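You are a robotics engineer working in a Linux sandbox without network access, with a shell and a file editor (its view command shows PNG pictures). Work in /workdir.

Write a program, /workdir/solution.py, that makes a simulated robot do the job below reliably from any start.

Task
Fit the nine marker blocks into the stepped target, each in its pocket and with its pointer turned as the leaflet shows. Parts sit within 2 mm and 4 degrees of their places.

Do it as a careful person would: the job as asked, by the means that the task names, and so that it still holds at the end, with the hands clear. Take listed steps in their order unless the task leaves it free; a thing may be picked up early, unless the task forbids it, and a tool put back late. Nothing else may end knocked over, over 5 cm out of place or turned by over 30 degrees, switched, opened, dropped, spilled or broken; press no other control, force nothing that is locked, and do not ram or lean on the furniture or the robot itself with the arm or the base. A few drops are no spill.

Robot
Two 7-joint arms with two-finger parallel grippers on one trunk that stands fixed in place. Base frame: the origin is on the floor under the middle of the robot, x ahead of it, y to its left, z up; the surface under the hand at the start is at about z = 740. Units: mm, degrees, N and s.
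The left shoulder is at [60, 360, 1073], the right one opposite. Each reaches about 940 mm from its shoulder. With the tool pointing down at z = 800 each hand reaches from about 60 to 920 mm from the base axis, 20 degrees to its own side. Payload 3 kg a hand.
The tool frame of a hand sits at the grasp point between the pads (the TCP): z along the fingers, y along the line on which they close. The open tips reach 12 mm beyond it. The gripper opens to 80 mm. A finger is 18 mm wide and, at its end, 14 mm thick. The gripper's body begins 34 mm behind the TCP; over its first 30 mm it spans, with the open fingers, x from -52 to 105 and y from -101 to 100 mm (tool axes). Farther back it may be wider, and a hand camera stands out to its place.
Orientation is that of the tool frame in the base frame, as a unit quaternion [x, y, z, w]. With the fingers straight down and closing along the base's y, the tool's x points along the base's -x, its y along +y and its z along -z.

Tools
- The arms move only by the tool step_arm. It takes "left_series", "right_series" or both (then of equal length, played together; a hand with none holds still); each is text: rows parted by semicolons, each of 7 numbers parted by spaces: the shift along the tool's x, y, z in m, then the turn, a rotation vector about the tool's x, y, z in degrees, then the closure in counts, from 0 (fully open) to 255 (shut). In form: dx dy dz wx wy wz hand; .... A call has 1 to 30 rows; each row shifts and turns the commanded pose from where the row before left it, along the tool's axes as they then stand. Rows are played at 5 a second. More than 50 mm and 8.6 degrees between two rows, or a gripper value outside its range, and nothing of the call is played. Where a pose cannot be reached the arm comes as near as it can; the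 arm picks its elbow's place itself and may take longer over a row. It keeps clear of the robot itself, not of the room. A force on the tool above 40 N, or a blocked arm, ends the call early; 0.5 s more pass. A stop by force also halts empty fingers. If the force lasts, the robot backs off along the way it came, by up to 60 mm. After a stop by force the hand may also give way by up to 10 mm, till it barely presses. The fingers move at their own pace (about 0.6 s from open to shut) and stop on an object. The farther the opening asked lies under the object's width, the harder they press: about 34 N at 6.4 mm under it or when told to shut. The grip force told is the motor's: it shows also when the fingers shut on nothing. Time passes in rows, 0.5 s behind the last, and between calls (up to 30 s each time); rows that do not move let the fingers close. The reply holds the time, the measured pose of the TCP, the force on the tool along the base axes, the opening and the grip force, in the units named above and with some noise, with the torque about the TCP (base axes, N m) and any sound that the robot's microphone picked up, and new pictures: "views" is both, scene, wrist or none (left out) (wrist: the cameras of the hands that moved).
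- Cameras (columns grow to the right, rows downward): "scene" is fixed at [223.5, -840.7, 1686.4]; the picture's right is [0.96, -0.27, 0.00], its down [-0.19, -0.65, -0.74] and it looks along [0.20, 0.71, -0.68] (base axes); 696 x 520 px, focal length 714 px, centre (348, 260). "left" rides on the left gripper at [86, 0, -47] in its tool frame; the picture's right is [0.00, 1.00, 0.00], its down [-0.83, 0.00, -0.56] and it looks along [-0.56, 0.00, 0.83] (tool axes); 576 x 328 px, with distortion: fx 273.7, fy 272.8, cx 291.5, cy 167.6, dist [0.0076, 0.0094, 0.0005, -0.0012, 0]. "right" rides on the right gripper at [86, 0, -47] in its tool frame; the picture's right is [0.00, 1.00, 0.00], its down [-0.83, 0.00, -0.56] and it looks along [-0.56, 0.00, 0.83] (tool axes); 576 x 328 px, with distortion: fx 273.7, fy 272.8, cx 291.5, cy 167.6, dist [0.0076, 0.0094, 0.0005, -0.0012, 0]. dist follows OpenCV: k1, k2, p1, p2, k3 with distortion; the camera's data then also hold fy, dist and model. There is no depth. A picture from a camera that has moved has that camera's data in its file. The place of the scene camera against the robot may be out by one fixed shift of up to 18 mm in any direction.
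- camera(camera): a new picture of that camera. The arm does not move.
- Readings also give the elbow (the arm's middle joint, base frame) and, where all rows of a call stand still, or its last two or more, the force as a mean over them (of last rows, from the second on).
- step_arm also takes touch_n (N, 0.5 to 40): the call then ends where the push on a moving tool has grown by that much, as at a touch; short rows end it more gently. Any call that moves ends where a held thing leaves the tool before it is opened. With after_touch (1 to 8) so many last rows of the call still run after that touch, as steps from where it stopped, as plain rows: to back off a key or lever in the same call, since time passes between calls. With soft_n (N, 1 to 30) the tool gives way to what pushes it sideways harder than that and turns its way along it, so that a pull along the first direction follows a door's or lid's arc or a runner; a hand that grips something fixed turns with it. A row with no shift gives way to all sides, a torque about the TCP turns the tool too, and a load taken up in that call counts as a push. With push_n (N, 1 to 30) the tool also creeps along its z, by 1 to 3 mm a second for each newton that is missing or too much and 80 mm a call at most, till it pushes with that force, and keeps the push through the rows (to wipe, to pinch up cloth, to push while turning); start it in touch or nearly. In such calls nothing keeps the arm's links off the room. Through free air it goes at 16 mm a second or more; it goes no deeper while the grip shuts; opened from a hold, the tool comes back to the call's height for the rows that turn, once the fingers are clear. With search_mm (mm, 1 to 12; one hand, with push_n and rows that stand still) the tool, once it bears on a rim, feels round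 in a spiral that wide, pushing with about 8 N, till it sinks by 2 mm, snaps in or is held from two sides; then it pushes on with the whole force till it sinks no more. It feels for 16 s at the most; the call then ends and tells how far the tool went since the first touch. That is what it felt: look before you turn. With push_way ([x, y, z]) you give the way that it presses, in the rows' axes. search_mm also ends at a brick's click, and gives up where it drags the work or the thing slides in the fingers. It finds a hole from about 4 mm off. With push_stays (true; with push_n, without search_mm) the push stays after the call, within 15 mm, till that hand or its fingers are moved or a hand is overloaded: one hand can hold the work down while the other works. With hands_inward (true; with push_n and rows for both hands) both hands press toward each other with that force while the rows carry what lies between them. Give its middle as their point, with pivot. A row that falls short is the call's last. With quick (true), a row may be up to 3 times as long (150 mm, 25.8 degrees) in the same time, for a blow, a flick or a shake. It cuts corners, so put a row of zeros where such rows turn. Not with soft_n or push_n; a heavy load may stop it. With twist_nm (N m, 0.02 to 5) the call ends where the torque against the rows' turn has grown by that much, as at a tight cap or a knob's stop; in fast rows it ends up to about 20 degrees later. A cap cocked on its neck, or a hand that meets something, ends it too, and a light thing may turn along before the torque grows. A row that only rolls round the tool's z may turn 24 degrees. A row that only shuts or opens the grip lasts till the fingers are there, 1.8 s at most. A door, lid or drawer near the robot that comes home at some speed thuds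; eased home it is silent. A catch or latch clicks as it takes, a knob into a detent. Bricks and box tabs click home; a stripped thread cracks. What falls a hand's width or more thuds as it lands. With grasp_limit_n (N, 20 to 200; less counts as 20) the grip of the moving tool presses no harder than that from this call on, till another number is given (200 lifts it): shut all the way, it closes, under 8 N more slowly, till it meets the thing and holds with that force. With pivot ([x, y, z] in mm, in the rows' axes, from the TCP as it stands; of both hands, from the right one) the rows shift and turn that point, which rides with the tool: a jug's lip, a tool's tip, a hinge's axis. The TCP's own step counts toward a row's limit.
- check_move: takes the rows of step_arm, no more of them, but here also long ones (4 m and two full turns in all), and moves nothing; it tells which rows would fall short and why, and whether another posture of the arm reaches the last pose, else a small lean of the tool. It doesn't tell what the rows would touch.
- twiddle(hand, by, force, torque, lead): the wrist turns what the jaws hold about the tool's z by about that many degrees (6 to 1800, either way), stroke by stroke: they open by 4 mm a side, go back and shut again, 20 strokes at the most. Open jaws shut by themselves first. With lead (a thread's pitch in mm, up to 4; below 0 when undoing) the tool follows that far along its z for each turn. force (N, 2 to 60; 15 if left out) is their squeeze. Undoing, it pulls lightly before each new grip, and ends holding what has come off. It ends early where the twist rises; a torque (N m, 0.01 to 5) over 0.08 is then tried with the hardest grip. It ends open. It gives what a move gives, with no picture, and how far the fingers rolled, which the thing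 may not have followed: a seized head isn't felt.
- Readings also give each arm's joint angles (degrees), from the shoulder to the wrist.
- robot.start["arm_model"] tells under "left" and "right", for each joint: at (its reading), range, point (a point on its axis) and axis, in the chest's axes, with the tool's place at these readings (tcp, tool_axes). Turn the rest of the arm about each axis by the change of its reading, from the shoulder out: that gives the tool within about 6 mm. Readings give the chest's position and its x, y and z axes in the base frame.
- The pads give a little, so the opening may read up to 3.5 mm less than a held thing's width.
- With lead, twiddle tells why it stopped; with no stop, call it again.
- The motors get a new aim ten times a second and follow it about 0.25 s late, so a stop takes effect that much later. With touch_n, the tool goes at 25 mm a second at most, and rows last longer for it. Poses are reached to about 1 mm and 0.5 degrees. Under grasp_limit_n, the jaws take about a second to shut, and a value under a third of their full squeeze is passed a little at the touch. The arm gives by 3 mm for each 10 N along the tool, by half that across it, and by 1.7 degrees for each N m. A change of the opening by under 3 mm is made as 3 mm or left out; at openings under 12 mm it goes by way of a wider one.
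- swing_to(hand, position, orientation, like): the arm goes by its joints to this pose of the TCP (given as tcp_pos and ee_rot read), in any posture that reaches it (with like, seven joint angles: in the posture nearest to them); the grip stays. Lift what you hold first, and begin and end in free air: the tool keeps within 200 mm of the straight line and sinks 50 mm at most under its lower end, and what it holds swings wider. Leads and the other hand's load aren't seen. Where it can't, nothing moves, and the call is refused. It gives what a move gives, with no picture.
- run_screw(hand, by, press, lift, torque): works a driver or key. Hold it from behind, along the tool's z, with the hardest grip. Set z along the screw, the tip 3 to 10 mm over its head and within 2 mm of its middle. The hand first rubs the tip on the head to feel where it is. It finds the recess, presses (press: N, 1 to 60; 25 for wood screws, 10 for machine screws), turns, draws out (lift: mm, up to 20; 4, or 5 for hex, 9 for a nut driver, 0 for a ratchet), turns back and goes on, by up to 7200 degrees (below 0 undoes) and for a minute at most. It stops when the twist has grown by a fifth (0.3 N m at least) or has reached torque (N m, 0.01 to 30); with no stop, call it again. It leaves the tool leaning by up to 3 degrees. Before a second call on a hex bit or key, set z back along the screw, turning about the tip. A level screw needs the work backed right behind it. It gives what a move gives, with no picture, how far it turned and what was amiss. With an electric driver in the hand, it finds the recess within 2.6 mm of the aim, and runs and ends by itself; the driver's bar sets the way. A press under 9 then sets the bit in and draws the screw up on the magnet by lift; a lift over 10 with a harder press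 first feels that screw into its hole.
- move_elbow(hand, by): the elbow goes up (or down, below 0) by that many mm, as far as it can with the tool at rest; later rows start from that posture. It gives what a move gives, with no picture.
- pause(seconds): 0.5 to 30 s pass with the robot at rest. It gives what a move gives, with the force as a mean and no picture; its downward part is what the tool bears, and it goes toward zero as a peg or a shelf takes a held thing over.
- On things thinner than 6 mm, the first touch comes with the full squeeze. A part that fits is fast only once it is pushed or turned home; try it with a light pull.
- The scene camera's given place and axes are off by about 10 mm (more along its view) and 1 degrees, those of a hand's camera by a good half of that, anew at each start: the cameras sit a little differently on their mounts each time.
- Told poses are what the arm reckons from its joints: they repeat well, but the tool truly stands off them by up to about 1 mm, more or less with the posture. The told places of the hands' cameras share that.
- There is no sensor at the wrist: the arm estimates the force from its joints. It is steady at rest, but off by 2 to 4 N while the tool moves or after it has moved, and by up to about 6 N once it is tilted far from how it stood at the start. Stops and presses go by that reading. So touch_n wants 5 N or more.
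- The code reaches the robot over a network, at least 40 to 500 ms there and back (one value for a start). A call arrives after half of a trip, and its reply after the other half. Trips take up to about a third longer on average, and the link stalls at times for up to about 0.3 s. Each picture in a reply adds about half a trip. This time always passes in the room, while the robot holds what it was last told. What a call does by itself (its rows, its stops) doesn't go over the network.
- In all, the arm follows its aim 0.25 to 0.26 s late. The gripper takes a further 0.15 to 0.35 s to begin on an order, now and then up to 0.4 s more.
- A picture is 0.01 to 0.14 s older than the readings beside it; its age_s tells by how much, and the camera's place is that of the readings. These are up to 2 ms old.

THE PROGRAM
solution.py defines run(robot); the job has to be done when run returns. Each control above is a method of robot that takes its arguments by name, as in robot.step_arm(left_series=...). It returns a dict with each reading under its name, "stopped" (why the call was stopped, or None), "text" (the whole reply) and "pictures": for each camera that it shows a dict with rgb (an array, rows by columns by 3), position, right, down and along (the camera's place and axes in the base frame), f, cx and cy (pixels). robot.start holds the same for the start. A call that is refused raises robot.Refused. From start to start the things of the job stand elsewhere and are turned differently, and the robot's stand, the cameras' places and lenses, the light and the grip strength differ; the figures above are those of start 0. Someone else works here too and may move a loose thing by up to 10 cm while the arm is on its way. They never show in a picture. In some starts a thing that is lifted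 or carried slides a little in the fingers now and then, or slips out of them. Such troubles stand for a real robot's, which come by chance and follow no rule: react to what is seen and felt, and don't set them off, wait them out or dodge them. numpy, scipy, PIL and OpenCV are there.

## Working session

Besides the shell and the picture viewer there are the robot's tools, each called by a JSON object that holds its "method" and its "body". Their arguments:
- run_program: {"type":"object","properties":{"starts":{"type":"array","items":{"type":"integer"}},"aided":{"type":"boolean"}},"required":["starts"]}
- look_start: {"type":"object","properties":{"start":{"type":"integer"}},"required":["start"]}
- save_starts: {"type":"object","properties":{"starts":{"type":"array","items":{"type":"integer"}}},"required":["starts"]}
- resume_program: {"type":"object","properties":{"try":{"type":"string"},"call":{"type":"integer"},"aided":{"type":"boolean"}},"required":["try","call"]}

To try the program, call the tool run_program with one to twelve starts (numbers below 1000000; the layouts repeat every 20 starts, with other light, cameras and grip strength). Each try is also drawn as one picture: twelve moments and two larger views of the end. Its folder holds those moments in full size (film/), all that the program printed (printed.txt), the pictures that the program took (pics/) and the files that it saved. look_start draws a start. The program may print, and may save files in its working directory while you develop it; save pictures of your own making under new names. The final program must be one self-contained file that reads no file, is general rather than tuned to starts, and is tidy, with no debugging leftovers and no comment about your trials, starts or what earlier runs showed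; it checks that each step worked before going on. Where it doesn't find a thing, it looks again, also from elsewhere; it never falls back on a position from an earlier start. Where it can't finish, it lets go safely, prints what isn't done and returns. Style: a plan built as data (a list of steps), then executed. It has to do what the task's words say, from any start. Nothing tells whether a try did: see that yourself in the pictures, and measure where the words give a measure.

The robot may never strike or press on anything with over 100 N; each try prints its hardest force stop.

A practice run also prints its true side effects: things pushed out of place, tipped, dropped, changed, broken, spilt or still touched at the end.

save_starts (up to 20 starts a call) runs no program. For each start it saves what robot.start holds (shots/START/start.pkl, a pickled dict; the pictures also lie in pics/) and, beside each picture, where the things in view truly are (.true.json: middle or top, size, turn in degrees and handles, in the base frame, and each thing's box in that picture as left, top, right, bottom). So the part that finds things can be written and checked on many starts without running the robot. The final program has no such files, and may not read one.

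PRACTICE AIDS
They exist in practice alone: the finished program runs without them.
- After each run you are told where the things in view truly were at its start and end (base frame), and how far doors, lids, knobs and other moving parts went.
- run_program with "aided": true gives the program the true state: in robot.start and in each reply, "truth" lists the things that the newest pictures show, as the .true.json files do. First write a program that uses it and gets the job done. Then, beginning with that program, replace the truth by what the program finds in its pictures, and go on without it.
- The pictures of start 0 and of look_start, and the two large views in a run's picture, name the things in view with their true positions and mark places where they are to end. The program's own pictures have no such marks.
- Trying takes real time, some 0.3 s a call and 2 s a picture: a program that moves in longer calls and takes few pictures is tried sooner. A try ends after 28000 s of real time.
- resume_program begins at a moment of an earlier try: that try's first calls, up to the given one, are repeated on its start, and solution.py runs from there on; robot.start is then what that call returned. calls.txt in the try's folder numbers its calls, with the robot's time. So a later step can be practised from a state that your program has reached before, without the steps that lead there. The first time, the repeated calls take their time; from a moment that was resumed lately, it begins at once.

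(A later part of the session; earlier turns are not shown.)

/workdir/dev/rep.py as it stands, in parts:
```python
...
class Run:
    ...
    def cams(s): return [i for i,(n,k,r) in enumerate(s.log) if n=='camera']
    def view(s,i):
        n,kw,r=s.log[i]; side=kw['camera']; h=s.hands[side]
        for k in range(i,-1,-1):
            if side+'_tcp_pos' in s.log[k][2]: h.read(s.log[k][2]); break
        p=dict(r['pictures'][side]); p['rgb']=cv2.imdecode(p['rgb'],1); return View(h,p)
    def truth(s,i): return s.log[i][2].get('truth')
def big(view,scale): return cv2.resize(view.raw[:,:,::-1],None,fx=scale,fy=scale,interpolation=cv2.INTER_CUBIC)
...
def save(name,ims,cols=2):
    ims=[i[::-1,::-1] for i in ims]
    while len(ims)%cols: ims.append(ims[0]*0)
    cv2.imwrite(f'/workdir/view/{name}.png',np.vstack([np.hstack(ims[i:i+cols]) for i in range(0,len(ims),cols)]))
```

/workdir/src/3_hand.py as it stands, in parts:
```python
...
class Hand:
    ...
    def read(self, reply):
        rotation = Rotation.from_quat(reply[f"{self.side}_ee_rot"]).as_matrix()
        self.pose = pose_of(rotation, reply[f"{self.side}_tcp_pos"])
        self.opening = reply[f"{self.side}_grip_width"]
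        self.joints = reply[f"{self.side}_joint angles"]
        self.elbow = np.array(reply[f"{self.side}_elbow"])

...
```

{"method": "run_program", "body": {"starts": [7,2], "aided": true}}

```text
start 7: the program ran to its end; ended at 1399 s after 774 calls; force stops 0; side effects: none; picture: runs/012_start7/film.png
truly, at the start (base frame, mm): marker block middle [624.0, -182.0, 752.0], turned -84.0 degrees; marker block middle [552.0, 208.0, 752.0], turned 139.0 degrees; marker block middle [411.0, 235.0, 752.0], turned -77.0 degrees; marker block middle [453.0, -182.0, 752.0], turned -76.0 degrees; marker block middle [422.0, 91.0, 752.0], turned 32.0 degrees; marker block middle [393.0, 162.0, 752.0], turned 61.0 degrees; marker block middle [361.0, -28.0, 752.0], turned -144.0 degrees; marker block middle [446.0, -114.0, 752.0], turned -165.0 degrees; marker block middle [455.0, -257.0, 752.0], turned 62.0 degrees; marker tin middle [494.0, 347.0, 752.0], turned -95.0 degrees; pocket camera middle [585.0, 347.0, 754.0], turned -86.0 degrees; green plug middle [499.0, -374.0, 747.0], turned -90.0 degrees; brown mailer right inner wall middle [438.0, 437.0, 741.0], turned to 0.0 degrees (shut 90.0, open 0.0); brown mailer right wall top middle [438.0, 465.0, 741.0], turned to -0.0 degrees (shut 90.0, open 0.0); brown mailer right outer wall middle [438.0, 493.0, 741.0], turned to -0.0 degrees (shut 90.0, open 0.0); leaflet middle [824.0, 4.0, 873.0], turned -91.0 degrees
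truly, at the end (base frame, mm): marker block middle [513.0, 66.0, 773.0], turned -2.0 degrees; marker block middle [508.0, 5.0, 764.0], turned -90.0 degrees; marker block middle [508.0, -65.0, 764.0], turned 90.0 degrees; marker block middle [564.0, 75.0, 780.0], turned -180.0 degrees; marker block middle [564.0, 5.0, 780.0], turned 91.0 degrees; marker block middle [564.0, -65.0, 780.0], turned 1.0 degrees; marker block middle [620.0, 75.0, 796.0], turned -90.0 degrees; marker block middle [619.0, 5.0, 796.0], turned -180.0 degrees; marker block middle [620.0, -64.0, 796.0], turned 0.0 degrees; red plug middle [497.0, -531.0, 747.0], turned -90.0 degrees; red plug middle [497.0, -479.0, 747.0], turned -90.0 degrees; red lead middle [400.0, -505.0, 743.0]; green plug middle [499.0, -426.0, 747.0], turned -90.0 degrees; green plug middle [499.0, -374.0, 747.0], turned -90.0 degrees; wiring chart middle [818.0, -610.0, 873.0], turned -90.0 degrees
truly, parts that move: brown mailer right inner wall turns from 90 (shut) to 0 (open) degrees: 0 at the start, 0 to 0 on the way, 0 at the end; brown mailer right wall top turns from 90 (shut) to 0 (open) degrees: -0 at the start, -0 to -0 on the way, -0 at the end; brown mailer right outer wall turns from 90 (shut) to 0 (open) degrees: -0 at the start, -0 to -0 on the way, -0 at the end; brown mailer back wall turns from 90 (shut) to 0 (open) degrees: -0 at the start, -0 to -0 on the way, -0 at the end; brown mailer left back ear turns from 90 (shut) to 0 (open) degrees: 0 at the start, 0 to 0 on the way, 0 at the end; brown mailer lid turns from 90 (shut) to 0 (open) degrees: -0 at the start, -0 to -0 on the way, -0 at the end; brown mailer left outer wall turns from 90 (shut) to 0 (open) degrees: -0 at the start, -0 to -0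 on the way, -0 at the end; brown mailer left lid wing turns from 90 (shut) to 0 (open) degrees: 0 at the start, 0 to 0 on the way, 0 at the end
fit the teal block: test drop
fit the red block: test drop
fit the brown block: test drop
fit the yellow block: test drop
fit the purple block: test drop
fit the purple block: the right hand did not arrive: stopped in row 3 (right hand): the held thing left the to
fit the purple block: the right hand did not arrive: stopped in row 12 (right hand): the held thing left the t
fit the orange block: test drop
fit the green block: test drop
fit the green block: there is no way to move the green block
fit the green block: there is no way to move the green block
fit the green block: there is no way to move the green block
fit the green block: there is no way to move the green block
fit the green block: there is no way to move the green block
fit the green block: there is no way to move the green block
fit the green block: there is no way to move the green block
check every block: there is no way to move the green block
check every block: there is no way to move the green block
check every block: there is no way to move the green block
check every block: there is no way to move the green block
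check every block: there is no way to move the green block
check every block: there is no way to move the green block
check every block: there is no way to move the green block
check every block: there is no way to move the green block
Not done: fit the green block
real 1527 s, cpu 181 s, robot 1399 s, calls 775

start 2: the program ran to its end; ended at 858 s after 537 calls; force stops 0; side effects: none; picture: runs/012_start2/film.png
truly, at the start (base frame, mm): marker block middle [828.0, -239.0, 752.0], turned -120.0 degrees; marker block middle [467.0, 98.0, 752.0], turned 76.0 degrees; marker block middle [408.0, 3.0, 752.0], turned -90.0 degrees; marker block middle [628.0, -171.0, 752.0], turned -97.0 degrees; marker block middle [489.0, 219.0, 752.0], turned -59.0 degrees; marker block middle [566.0, 238.0, 752.0], turned -5.0 degrees; marker block middle [479.0, -95.0, 752.0], turned -123.0 degrees; marker block middle [389.0, 167.0, 752.0], turned -113.0 degrees; marker block middle [516.0, -244.0, 752.0], turned -142.0 degrees; marker tin middle [544.0, 347.0, 752.0], turned -95.0 degrees; pocket camera middle [635.0, 346.0, 754.0], turned -86.0 degrees; green plug middle [549.0, -374.0, 747.0], turned -90.0 degrees; green lead middle [449.0, -400.0, 743.0]; brown mailer right inner wall middle [488.0, 437.0, 741.0], turned to 0.0 degrees (shut 90.0, open 0.0); green plug middle [549.0, -426.0, 747.0], turned -90.0 degrees; brown mailer right wall top middle [488.0, 465.0, 741.0], turned to -0.0 degrees (shut 90.0, open 0.0)
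truly, at the end (base frame, mm): marker block middle [558.0, 75.0, 764.0], turned 0.0 degrees; marker block middle [558.0, 5.0, 764.0], turned -90.0 degrees; marker block middle [558.0, -65.0, 764.0], turned 91.0 degrees; marker block middle [614.0, 75.0, 780.0], turned 180.0 degrees; marker block middle [614.0, 5.0, 780.0], turned 90.0 degrees; marker block middle [614.0, -65.0, 780.0], turned 0.0 degrees; marker block middle [670.0, 75.0, 796.0], turned -90.0 degrees; marker block middle [670.0, 5.0, 796.0], turned -180.0 degrees; marker block middle [670.0, -65.0, 796.0], turned 0.0 degrees; red plug middle [547.0, -531.0, 747.0], turned -90.0 degrees; red lead middle [449.0, -505.0, 743.0]; red plug middle [547.0, -479.0, 747.0], turned -90.0 degrees; green plug middle [549.0, -426.0, 747.0], turned -90.0 degrees; green lead middle [449.0, -400.0, 743.0]; green plug middle [549.0, -374.0, 747.0], turned -90.0 degrees; marker tin middle [544.0, 347.0, 752.0], turned -95.0 degrees
truly, parts that move: brown mailer right inner wall turns from 90 (shut) to 0 (open) degrees: 0 at the start, 0 to 0 on the way, 0 at the end; brown mailer right wall top turns from 90 (shut) to 0 (open) degrees: -0 at the start, -0 to -0 on the way, -0 at the end; brown mailer back wall turns from 90 (shut) to 0 (open) degrees: -0 at the start, -0 to -0 on the way, -0 at the end; brown mailer front wall turns from 90 (shut) to 0 (open) degrees: 0 at the start, 0 to 0 on the way, 0 at the end; brown mailer left outer wall turns from 90 (shut) to 0 (open) degrees: -0 at the start, -0 to -0 on the way, -0 at the end; brown mailer left back ear turns from 90 (shut) to 0 (open) degrees: 0 at the start, 0 to 0 on the way, 0 at the end; brown mailer lid turns from 90 (shut) to 0 (open) degrees: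 -0 at the start, -0 to -0 on the way, -0 at the end; brown mailer right outer wall turns from 90 (shut) to 0 (open) degrees: -0 at the start, -0 to -0 on the way, -0 at the end
fit the teal block: test drop
fit the red block: test drop
fit the brown block: test drop
fit the yellow block: test drop
fit the purple block: test drop
fit the orange block: test drop
fit the green block: test drop
All nine blocks are in their pockets.
real 1005 s, cpu 74 s, robot 858 s, calls 538
```

```bash
cd /workdir && grep -E "TESTDROP|EXAMINE|MOVE|SEEK|SHORT|LOST|swing|SEARCH|UNSURE|PRINT|elbow|STOP|REFUSED" runs/012_start7/trace.txt | cut -c1-230 | head -70; echo; grep -E "SEEK|SHORT|swing|SEARCH|UNSURE|elbow|STOP|REFUSED|EXAMINE" runs/012_start2/trace.txt | cut -c1-230 | head -50
```

```text
 40    74 MOVE teal left from [453.1 -258.2 763.8 151.9 1.7] to [620.1 -65.4 808.0 89.9 0.1] yaws -28 -90 lean 0 [0 0 -12] 0  [49 51 12 79 -14 51 37] 0.1s
 49    88 TESTDROP [620.3 -64.5 852.5 90.1 179.6]
 49    88 PRINT fit the teal block: test drop
 64   112 EXAMINE teal [630 -65 764] [620.1 -65.4 808.0 89.9 0.1] []
 67   124 MOVE red left from [444.7 -113.7 764.3 -75.4 0.9] to [620.1 4.6 808.1 -90.1 0.1] yaws 15 -0 lean 0 [0 0 -12] 0  [33 33 18 115 -16 34 76] 0.1s
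 71   130   move_elbow left [19 37 33 112 -32 39 -3] [40 32 12 114 -11 35 -16] [0.2 0.3 -0.3 -0.0 0.0 -0.0] 
 71   130 MOVE red left from [445.4 -114.8 765.0 -75.3 0.7] to [620.1 4.6 808.1 -90.1 0.1] yaws -75 -90 lean 0 [0 0 -12] 0  [40 32 12 114 -11 35 -16] 0.1s
 80   143 TESTDROP [619.9 4.8 853.0 90.1 179.4]
 80   143 PRINT fit the red block: test drop
 89   159 EXAMINE red [600 -319 764] NO []
100   178 EXAMINE red [631 5 764] [620.1 4.6 808.1 -90.1 0.1] []
102   183 MOVE pink left from [361.1 -28.6 765.0 -54.5 0.5] to [620.2 74.6 808.1 -0.1 0.1] yaws -55 -0 lean 0 [0 0 -12] 0  [41 18 10 139 -8 24 3] 0.1s
103   183   observe 1 pink [-0.7 0.2 0.1 -0.1 -0.3 0.1]; blue LOST
125   219 EXAMINE blue [352 101 764] [353.4 101.2 764.2 121.9 0.5] []
127   223 MOVE brown right from [392.9 162.0 764.5 151.1 0.3] to [564.0 -65.3 792.1 89.9 0.1] yaws 61 -0 lean 0 [0 0 -12] 0  [34 36 25 111 -23 38 12] 0.1s
136   238 TESTDROP [558.0 -57.3 837.0 -177.1 178.7]
136   238 PRINT fit the brown block: test drop
150   255 EXAMINE brown [553 -59 764] [558.4 -57.3 800.8 92.9 0.1] [([559.0, -57.0, 789.0], 3.0, 0)]
152   261 MOVE brown right from [558.4 -57.3 800.8 92.9 0.1] to [564.0 -65.3 792.1 89.9 0.1] yaws 3 -0 lean 0 [0 0 -12] 0  [20 24 11 120 -7 36 33] 0.1s
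169   287   move_elbow right [21 30 35 126 -30 34 -44] [29 27 27 126 -22 32 -49] [-0.1 0.0 0.0 0.0 -0.0 -0.0] 
169   287 MOVE blue right from [352.9 101.4 764.8 122.0 0.7] to [564.1 4.7 792.1 179.9 0.1] yaws 122 180 lean 0 [0 0 -12] 0  [29 27 27 126 -22 32 -49] 0.1s
184   310   move_elbow right [3 38 35 109 -30 43 -125] [22 33 15 110 -12 39 -137] [-0.1 -0.3 -0.3 -0.1 0.1 0.0] 
186   313 MOVE yellow right from [453.6 -182.1 763.7 14.3 0.3] to [564.2 74.7 792.2 -90.1 0.1] yaws 104 -0 lean 0 [0 0 -12] 0  [23 11 1 150 -2 19 -79] 0.1s
195   327 TESTDROP [522.8 -21.3 832.5 -141.3 179.7]
195   327 PRINT fit the yellow block: test drop
207   351 EXAMINE yellow [544 -186 764] [547.9 -189.6 765.0 -89.2 0.3] []
209   354 MOVE yellow right from [547.9 -189.6 765.0 -89.2 0.3] to [564.2 74.7 792.2 -90.1 0.1] yaws 1 -0 lean 0 [0 0 -12] 0  [41 22 -20 133 16 28 8] 0.1s
226   383 MOVE purple right from [410.4 234.6 764.2 13.3 0.5] to [508.0 -65.2 776.2 179.9 0.1] yaws 193 -0 lean 0 [0 0 -12] 0  [39 46 24 92 -24 47 -120] 0.1s
235   398 TESTDROP [463.6 73.6 823.3 -90.5 179.9]
235   398 PRINT fit the purple block: test drop
249   415 EXAMINE purple [386 76 764] [397.0 74.2 760.7 -19.7 91.3] [([387.0, 76.0, 760.0], 1.0, 90)]
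251   423 MOVE purple right from [397.0 74.2 760.7 -19.7 91.3] to [391.3 73.7 767.7 149.9 12.1] yaws -9 -30 lean 40 [7 0 -16] 0 ASIDE [42 39 -2 101 38 81 29] 0.6s
252   423   observe 0 purple UNSURE
268   455   swing_to right [65 -61 -79 122 -60 84 8] [-31 11 -2 133 1 36 -33] [-1.1 0.5 130.4 -0.3 -0.3 0.3] 
271   461 MOVE purple right from [390.3 74.7 763.9 149.6 0.6] to [508.0 -65.2 776.2 179.9 0.1] yaws -30 -0 lean 0 [0 0 -12] 0  [28 26 24 127 -21 31 98] 0.1s
272   461   observe 0 purple UNSURE
277   470   STOP stopped in row 3 (right hand): the held thing left the tool; the commanded pose is now the measured one
277   470 PRINT fit the purple block: the right hand did not arrive: stopped in row 3 (right hand): the held thing left the tool; the commanded pose is now the measured one
291   488 EXAMINE purple [355 6 764] [358.1 5.6 737.0 172.9 177.8] [([358.0, 6.0, 752.0], -7.0, 180)]
294   494   move_elbow right [6 36 34 119 16 66 36] [11 34 28 118 20 67 33] [0.1 -0.2 -0.0 0.0 0.0 0.0] 
294   494 MOVE purple right from [358.1 5.6 737.0 172.9 177.8] to [364.3 -1.0 759.7 150.0 100.1] yaws -7 -30 lean 50 [4 0 -19] 0 ASIDE [11 34 28 118 20 67 33] 0.8s
302   506   STOP stopped in row 12 (right hand): the held thing left the tool; the commanded pose is now the measured one
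302   506 PRINT fit the purple block: the right hand did not arrive: stopped in row 12 (right hand): the held thing left the tool; the commanded pose is now the measured one
317   532 EXAMINE purple [380 -6 764] [385.9 -7.0 738.0 -23.2 176.2] [([385.0, -6.0, 752.0], -23.0, 180)]
319   540   move_elbow right [26 21 -58 132 27 40 -52] [21 18 -53 132 23 39 -49] [0.3 -0.2 -0.5 -0.0 -0.0 -0.0] 
322   546   move_elbow right [58 31 -25 121 53 74 20] [46 28 -12 122 48 69 23] [0.0 -0.1 -1.0 -0.1 0.0 0.3] 
322   546 MOVE purple right from [385.9 -7.0 738.0 -23.2 176.2] to [399.3 -1.0 759.7 -30.0 100.1] yaws -23 -30 lean 50 [-4 0 -19] 0 ASIDE [46 28 -12 122 48 69 23] 0.9s
338   578   swing_to right [104 2 -137 127 2 55 -34] [-30 11 -2 133 1 36 -33] [-0.2 -0.2 128.7 0.2 0.0 -0.1] 
340   583 MOVE purple right from [397.1 -2.3 759.5 -28.9 92.1] to [391.2 3.7 767.7 149.9 12.1] yaws -35 -30 lean 40 [7 0 -16] 0 ASIDE [4 31 30 124 38 58 38] 0.6s
341   583   observe 0 purple UNSURE
357   615   swing_to right [105 3 -138 127 2 54 -34] [-31 11 -1 133 0 36 -33] [0.9 -0.3 129.8 -0.1 0.3 0.2] 
359   620 MOVE purple right from [391.5 3.6 764.3 -121.0 0.2] to [508.0 -65.2 776.2 179.9 0.1] yaws 59 -0 lean 0 [0 0 -12] 0  [16 20 29 138 -23 26 5] 0.1s
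371   644   STOP stopped in row 2 (right hand): it sank and bears again, or is held from two sides; the commanded pose is now the measured one
371   644     SEARCH [0.5 0.7 0.1] ['stopped in row 2 (right hand): it sank and bears again, or is held from two sides; the commanded pose is now the measured one']
381   664 MOVE orange left from [551.9 207.8 763.9 -131.9 0.9] to [508.1 4.8 776.2 -0.1 0.1] yaws -132 -0 lean 0 [0 0 -12] 0  [1 21 15 134 -10 26 -107] 0.1s
390   678 TESTDROP [530.8 108.7 848.4 113.1 179.2]
390   678 PRINT fit the orange block: test drop
398   692 EXAMINE orange [438 224 764] [439.2 227.3 764.5 -117.1 1.3] []
401   698   move_elbow right [36 52 29 81 -28 62 9] [57 48 0 82 -2 58 -4] [-0.2 -0.5 -0.3 -0.0 -0.2 0.1] 
401   698 MOVE orange right from [439.2 227.3 764.5 -117.1 1.3] to [508.1 4.8 776.2 -0.1 0.1] yaws 63 180 lean -8 [1 0 -11] 0  [57 48 0 82 -2 58 -4] 0.1s
418   726 MOVE green right from [623.9 -182.3 764.0 5.1 1.3] to [508.2 74.8 776.3 89.9 0.1] yaws 95 180 lean -8 [0 -1 -11] 0  [19 30 0 115 -14 38 -64] 0.1s
427   740 TESTDROP [511.2 66.2 849.1 -2.8 172.1]
427   740 PRINT fit the green block: test drop
440   760 EXAMINE green [516 65 764] [512.9 65.5 784.4 87.4 1.4] [([513.0, 66.0, 773.0], -2.0, 0)]
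440   760 PRINT fit the green block: there is no way to move the green block
452   778 EXAMINE green [516 66 764] [513.2 65.4 783.9 87.5 1.5] [([513.0, 66.0, 773.0], -2.0, 0)]
452   778 PRINT fit the green block: there is no way to move the green block
464   796 EXAMINE green [516 66 764] [513.1 65.5 784.0 87.4 1.3] [([513.0, 66.0, 773.0], -2.0, 0)]
464   796 PRINT fit the green block: there is no way to move the green block
476   814 EXAMINE green [515 66 764] [513.0 65.2 784.6 87.5 1.2] [([513.0, 66.0, 773.0], -2.0, 0)]

 64   103 EXAMINE teal [683 -68 764] [672.0 -65.6 814.6 84.5 17.2] [([670.0, -69.0, 803.0], -7.0, 17)]
104   166 EXAMINE red [647 -316 764] NO [([600.0, -15.0, 789.0], -71.0, 0)]
113   177 EXAMINE red [600 -17 764] [600.2 -15.4 800.5 18.1 0.2] [([600.0, -15.0, 789.0], -71.0, 0)]
175   267 EXAMINE brown [620 -56 764] [611.4 -55.6 800.3 88.8 0.6] [([611.0, -55.0, 789.0], 0.0, 0)]
235   363 EXAMINE yellow [464 -56 764] [463.5 -59.0 738.2 62.2 179.0] [([462.0, -59.0, 752.0], 63.0, 180)]
267   414   move_elbow left [92 39 -36 118 -13 30 104] [75 34 -19 117 -33 34 117] [-0.2 -0.1 0.2 0.0 -0.2 -0.1] 
270   422   move_elbow left [4 43 47 114 -45 44 -71] [32 31 18 116 -16 35 -89] [-0.3 0.2 0.5 0.0 -0.1 0.0] 
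311   488 EXAMINE purple [507 -33 764] [519.7 -29.9 757.5 106.9 88.5] [([507.0, -33.0, 760.0], 108.0, 90)]
329   520   swing_to left [63 -54 -80 123 -55 78 6] [-30 11 -2 133 0 36 -33] [-0.9 0.4 132.0 0.0 0.5 0.3] 
366   574 EXAMINE orange [503 44 764] [505.8 44.5 764.5 96.3 0.6] []
385   607   move_elbow right [20 18 -52 132 22 39 -48] [9 14 -41 133 15 38 -43] [0.1 0.1 0.1 -0.0 -0.0 -0.0] 
420   662   move_elbow right [45 31 -29 120 25 35 29] [37 29 -20 121 17 33 34] [-0.0 0.0 0.1 -0.0 -0.0 0.0] 
438   687   move_elbow left [2 33 45 113 -11 58 52] [18 27 27 113 2 57 42] [-0.2 0.2 0.5 0.1 0.1 0.0] 
444   694 EXAMINE green [431 -55 764] [441.0 -64.4 759.8 -37.1 91.2] [([434.0, -55.0, 760.0], 34.0, 90)]
448   706   observe 0 green UNSURE
460   725   observe 0 green UNSURE
471   741   move_elbow left [21 31 35 108 -24 68 -1] [26 30 30 109 -21 67 -3] [0.0 0.5 0.6 0.0 -0.0 -0.1] 
474   746 EXAMINE green [400 -63 764] [403.8 -62.8 738.6 -90.1 178.7] [([403.0, -63.0, 752.0], -90.0, 180)]
475   750   move_elbow left [-8 23 50 139 -56 12 -148] [15 15 31 143 -26 5 -170] [0.2 0.2 0.6 -0.1 -0.1 0.1] 
494   787   swing_to left [106 2 -139 127 2 55 -34] [-30 11 -2 133 1 36 -33] [1.9 0.9 130.8 0.1 0.3 -0.2] 
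512   819   swing_to left [65 -60 -79 122 -59 83 8] [-31 11 -1 133 0 36 -33] [0.2 0.5 132.3 0.0 -0.2 0.2] 
516   826   move_elbow left [21 27 28 127 -24 32 6] [32 25 18 127 -15 30 -0] [-0.0 -0.4 0.8 0.1 -0.1 0.0] 
```

```bash
cd /workdir && awk '$1>=249 && $1<=305' runs/012_start7/trace.txt | cut -c1-200; echo; awk '$1>=440 && $1<=476' runs/012_start2/trace.txt | cut -c1-200; cat dev/rep.py
```

```text
249   415 look_at right [386 76 764] 200.0 120 [373.8 87.6 886.1 -60.0 160.0]
249   415   outlines 3 [374.3 78.2 757.1 -118.0 90.6] 0.5s
249   415 EXAMINE purple [386 76 764] [397.0 74.2 760.7 -19.7 91.3] [([387.0, 76.0, 760.0], 1.0, 90)]
251   423 MOVE purple right from [397.0 74.2 760.7 -19.7 91.3] to [391.3 73.7 767.7 149.9 12.1] yaws -9 -30 lean 40 [7 0 -16] 0 ASIDE [42 39 -2 101 38 81 29] 0.6s
252   423   observe 0 purple UNSURE
254   427     feel 8.0 [-0.4 0.3 -1.6] [-0.0 0.1 -0.1] [0.7, -3.4, 0.9] 
258   431   held purple [-0.00 -0.00 0.00 0.00 0.00 -0.00] 0.00/0 w 39.5
260   436   held purple [0.00 0.00 -0.00 0.00 0.00 0.00] 0.00/0 w 39.5
260   436   observe 0 
261   439     feel 8.0 [0.0 -0.0 7.5] [-0.2 0.0 -0.2] [2.2, -2.8, 0.2] touch
264   442   observe 2 purple [0.6 -0.3 -4.0 0.4 12.5 -0.3]
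268   455   swing_to right [65 -61 -79 122 -60 84 8] [-31 11 -2 133 1 36 -33] [-1.1 0.5 130.4 -0.3 -0.3 0.3] 
271   461 MOVE purple right from [390.3 74.7 763.9 149.6 0.6] to [508.0 -65.2 776.2 179.9 0.1] yaws -30 -0 lean 0 [0 0 -12] 0  [28 26 24 127 -21 31 98] 0.1s
272   461   observe 0 purple UNSURE
274   465     feel 8.0 [0.7 0.5 -0.2] [0.1 0.1 -0.1] [3.7, -1.1, -0.5] 
277   470   STOP stopped in row 3 (right hand): the held thing left the tool; the commanded pose is now the measured one
277   470 PRINT fit the purple block: the right hand did not arrive: stopped in row 3 (right hand): the held thing left the tool; the commanded pose is now the measured one
282   476 look_at right [390 76 764] 330.0 0 [375.2 80.2 1012.5 180.0 160.2]
285   478 look_at right [355 6 764] 200.0 0 [371.8 10.9 886.0 180.0 159.9]
288   482 look_at right [355 6 764] 200.0 70 [356.5 22.9 885.9 -110.1 159.8]
291   488 look_at right [355 6 764] 200.0 -70 [368.6 -4.0 886.1 124.9 159.9]
291   488   outlines 3 [357.2 5.3 761.0 172.9 2.2] 0.4s
291   488 EXAMINE purple [355 6 764] [358.1 5.6 737.0 172.9 177.8] [([358.0, 6.0, 752.0], -7.0, 180)]
294   494   move_elbow right [6 36 34 119 16 66 36] [11 34 28 118 20 67 33] [0.1 -0.2 -0.0 0.0 0.0 0.0] 
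294   494 MOVE purple right from [358.1 5.6 737.0 172.9 177.8] to [364.3 -1.0 759.7 150.0 100.1] yaws -7 -30 lean 50 [4 0 -19] 0 ASIDE [11 34 28 118 20 67 33] 0.8s
295   494   observe 1 purple [0.6 0.1 -3.4 0.9 1.1 0.0]
297   498     feel 8.0 [0.1 -0.1 -0.0] [-0.3 -0.0 0.2] [2.4, -3.4, 1.6] 
301   503   held purple [-0.21 0.33 0.02 0.12 0.15 -0.25] 1.00/22 w 39.5
302   506   STOP stopped in row 12 (right hand): the held thing left the tool; the commanded pose is now the measured one
302   506 PRINT fit the purple block: the right hand did not arrive: stopped in row 12 (right hand): the held thing left the tool; the commanded pose is now the measured one

441   690 look_at left [431 -55 764] 200.0 70 [434.7 -42.8 880.5 -125.0 160.0]
444   694 look_at left [431 -55 764] 200.0 -70 [439.6 -65.3 880.2 109.9 160.0]
444   694   outlines 3 [428.8 -44.7 756.3 155.4 92.0] 0.3s
444   694 EXAMINE green [431 -55 764] [441.0 -64.4 759.8 -37.1 91.2] [([434.0, -55.0, 760.0], 34.0, 90)]
447   706 MOVE green right from [441.0 -64.4 759.8 -37.1 91.2] to [401.8 -63.4 767.6 -0.4 11.9] yaws 124 -0 lean -60 [4 0 -14] 0 ASIDE [33 18 -1 135 52 42 -136] 0.7s
448   706   observe 0 green UNSURE
450   709     feel 8.0 [0.1 -0.6 -0.2] [0.1 0.1 0.2] [-0.6, -1.9, 0.4] 
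454   713   held green [-2.85 -0.34 3.02 -0.42 9.40 -0.11] 0.46/108 w 39.5
456   719   held green [-0.51 -0.44 0.10 -0.26 1.41 0.16] 0.50/112 w 39.5
456   719   observe 0 
457   723     feel 8.0 [0.1 0.3 8.7] [-0.2 -0.2 -0.1] [0.4, 0.5, -2.1] touch
460   725   observe 0 green UNSURE
464   734 look_at left [402 -63 768] 330.0 0 [381.2 -58.3 1009.6 180.0 160.1]
467   736 look_at left [400 -63 764] 200.0 0 [412.4 -58.4 880.3 180.0 160.1]
467   736 look_at left [400 -63 764] 200.0 70 NONE
470   740 look_at left [400 -63 764] 200.0 -70 [407.7 -73.6 880.4 110.0 159.7]
471   741   move_elbow left [21 31 35 108 -24 68 -1] [26 30 30 109 -21 67 -3] [0.0 0.5 0.6 0.0 -0.0 -0.1] 
474   746 look_at left [400 -63 764] 200.0 120 [390.1 -54.6 880.4 -60.1 159.7]
474   746   outlines 3 [403.5 -62.6 760.0 -90.5 2.9] 0.3s
474   746 EXAMINE green [400 -63 764] [403.8 -62.8 738.6 -90.1 178.7] [([403.0, -63.0, 752.0], -90.0, 180)]
475   750   move_elbow left [-8 23 50 139 -56 12 -148] [15 15 31 143 -26 5 -170] [0.2 0.2 0.6 -0.1 -0.1 0.1] 
"""Offline access to a recorded try: R=Run('009_start2'); R.view(146)"""
import sys,glob,pickle,json,time,re
for f in sorted(glob.glob('/workdir/src/[1-9]_*.py')): exec(compile(open(f).read(),f,'exec'))
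np.set_printoptions(precision=2,suppress=True,linewidth=170)
ORDER=['green','orange','purple','yellow','blue','brown','pink','red','teal']
CENTRES=[(514,55),(564,105),(614,5),(514,-45),(514,105),(714,5),(514,105),(564,5),(664,-45),(564,55),(514,5),(514,-95),(614,5),(764,55),(514,-45),(564,55),(564,5),(514,5),(514,5),(614,-95)]
class _Robot:
    def __init__(s,start): s.start=start
class Run:
    def __init__(s,name):
        s.name=name; s.log=pickle.load(open(f'/workdir/runs/{name}/log.pkl','rb')); s.trace=open(f'/workdir/runs/{name}/trace.txt').read()
        s.start=int(name.split('start')[1]); s.true_target=step(*CENTRES[s.start%20],740); s.target=s.true_target
        s.hands={k:Hand(_Robot(s.log[0][2]),k) for k in('left','right')}
        for m in re.finditer(r'calibrated (\w+) \[(.*?)\] \[(.*?)\] \[(.*?)\]',s.trace):
            h=s.hands[m[1]]; h.mount=CAMERA_MOUNT@step(*map(float,m[2].split())); h.white_gain=np.float32(m[4].split())
            t=list(map(float,m[3].split())); s.target=step(*t[:3],rz=t[3])
        m=re.findall(r'leaflet \[(.*?)\]',s.trace)
        if m: t=list(map(float,m[-1].split())); s.leaflet=step(*t[:3],rz=t[3])
    def cams(s): return [i for i,(n,k,r) in enumerate(s.log) if n=='camera']
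    def view(s,i):
        n,kw,r=s.log[i]; side=kw['camera']; h=s.hands[side]
        for k in range(i,-1,-1):
            if side+'_tcp_pos' in s.log[k][2]: h.read(s.log[k][2]); break
        p=dict(r['pictures'][side]); p['rgb']=cv2.imdecode(p['rgb'],1); return View(h,p)
    def truth(s,i): return s.log[i][2].get('truth')
def big(view,scale): return cv2.resize(view.raw[:,:,::-1],None,fx=scale,fy=scale,interpolation=cv2.INTER_CUBIC)
def dots(view,im,scale,pts,col=(0,0,255)):
    for u in view.project(pts): cv2.circle(im,tuple((((u+.5)*scale-.5)*16).astype(int)),14,col,-1,cv2.LINE_AA,4)
def draw_boxes(view,boxes,im,scale,col=(0,255,0)):
    for b in boxes:
        for ax in range(3):
            for sg in product((1,-1),repeat=2):
                t=np.linspace(-1,1,9); P=np.zeros((9,3)); P[:,ax]=t; P[:,[i for i in range(3) if i!=ax]]=sg
                W=transform(b.pose,P*b.half)
                if (transform(np.linalg.inv(view.camera),W)[:,2]<20).any(): continue
                u=(view.project(W)+.5)*scale-.5
                cv2.polylines(im,[(u*16).astype(np.int32)],False,col,1,cv2.LINE_AA,4)
def save(name,ims,cols=2):
    ims=[i[::-1,::-1] for i in ims]
    while len(ims)%cols: ims.append(ims[0]*0)
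    cv2.imwrite(f'/workdir/view/{name}.png',np.vstack([np.hstack(ims[i:i+cols]) for i in range(0,len(ims),cols)]))
```

```bash
cd /workdir && cat > /tmp/a.py <<'E'
exec(open('/workdir/dev/rep.py').read())
R=Run('012_start7'); print([i for i in R.cams() if 245<i<280])
ims=[]
for i in [i for i in R.cams() if 250<i<275]:
    v=R.view(i); ims.append(big(v,1.4)); print(i,[(t['centre'],t['yaw'],t['tilt']) for t in R.truth(i) if t['name']=='marker block' and abs(t['centre'][0]-390)<15 and abs(t['centre'][1]-75)<15])
save('a',ims)
R=Run('012_start2'); ims=[]
for i in [i for i in R.cams() if 433<i<461]:
    v=R.view(i); ims.append(big(v,1.4)); print(i,[(t['centre'],t['yaw'],t['tilt']) for t in R.truth(i) if t['name']=='marker block' and abs(t['centre'][0]-420)<45 and abs(t['centre'][1]+60)<25])
save('b',ims)
E
python /tmp/a.py
```

```text
[248, 251, 257, 259, 263, 271]
251 [([387.0, 76.0, 760.0], 1.0, 90)]
257 [([386.0, 76.0, 820.0], 21.0, 90)]
259 [([389.0, 75.0, 802.0], -30.0, 169)]
263 [([391.0, 75.0, 752.0], -30.0, 180)]
271 [([391.0, 75.0, 752.0], -30.0, 180)]
436 [([434.0, -55.0, 760.0], 34.0, 90)]
440 [([434.0, -55.0, 760.0], 34.0, 90)]
443 [([434.0, -55.0, 760.0], 34.0, 90)]
447 [([434.0, -55.0, 760.0], 34.0, 90)]
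453 [([435.0, -54.0, 820.0], 34.0, 90)]
455 [([404.0, -63.0, 801.0], -90.0, 169)]
459 [([403.0, -63.0, 752.0], -90.0, 180)]
```

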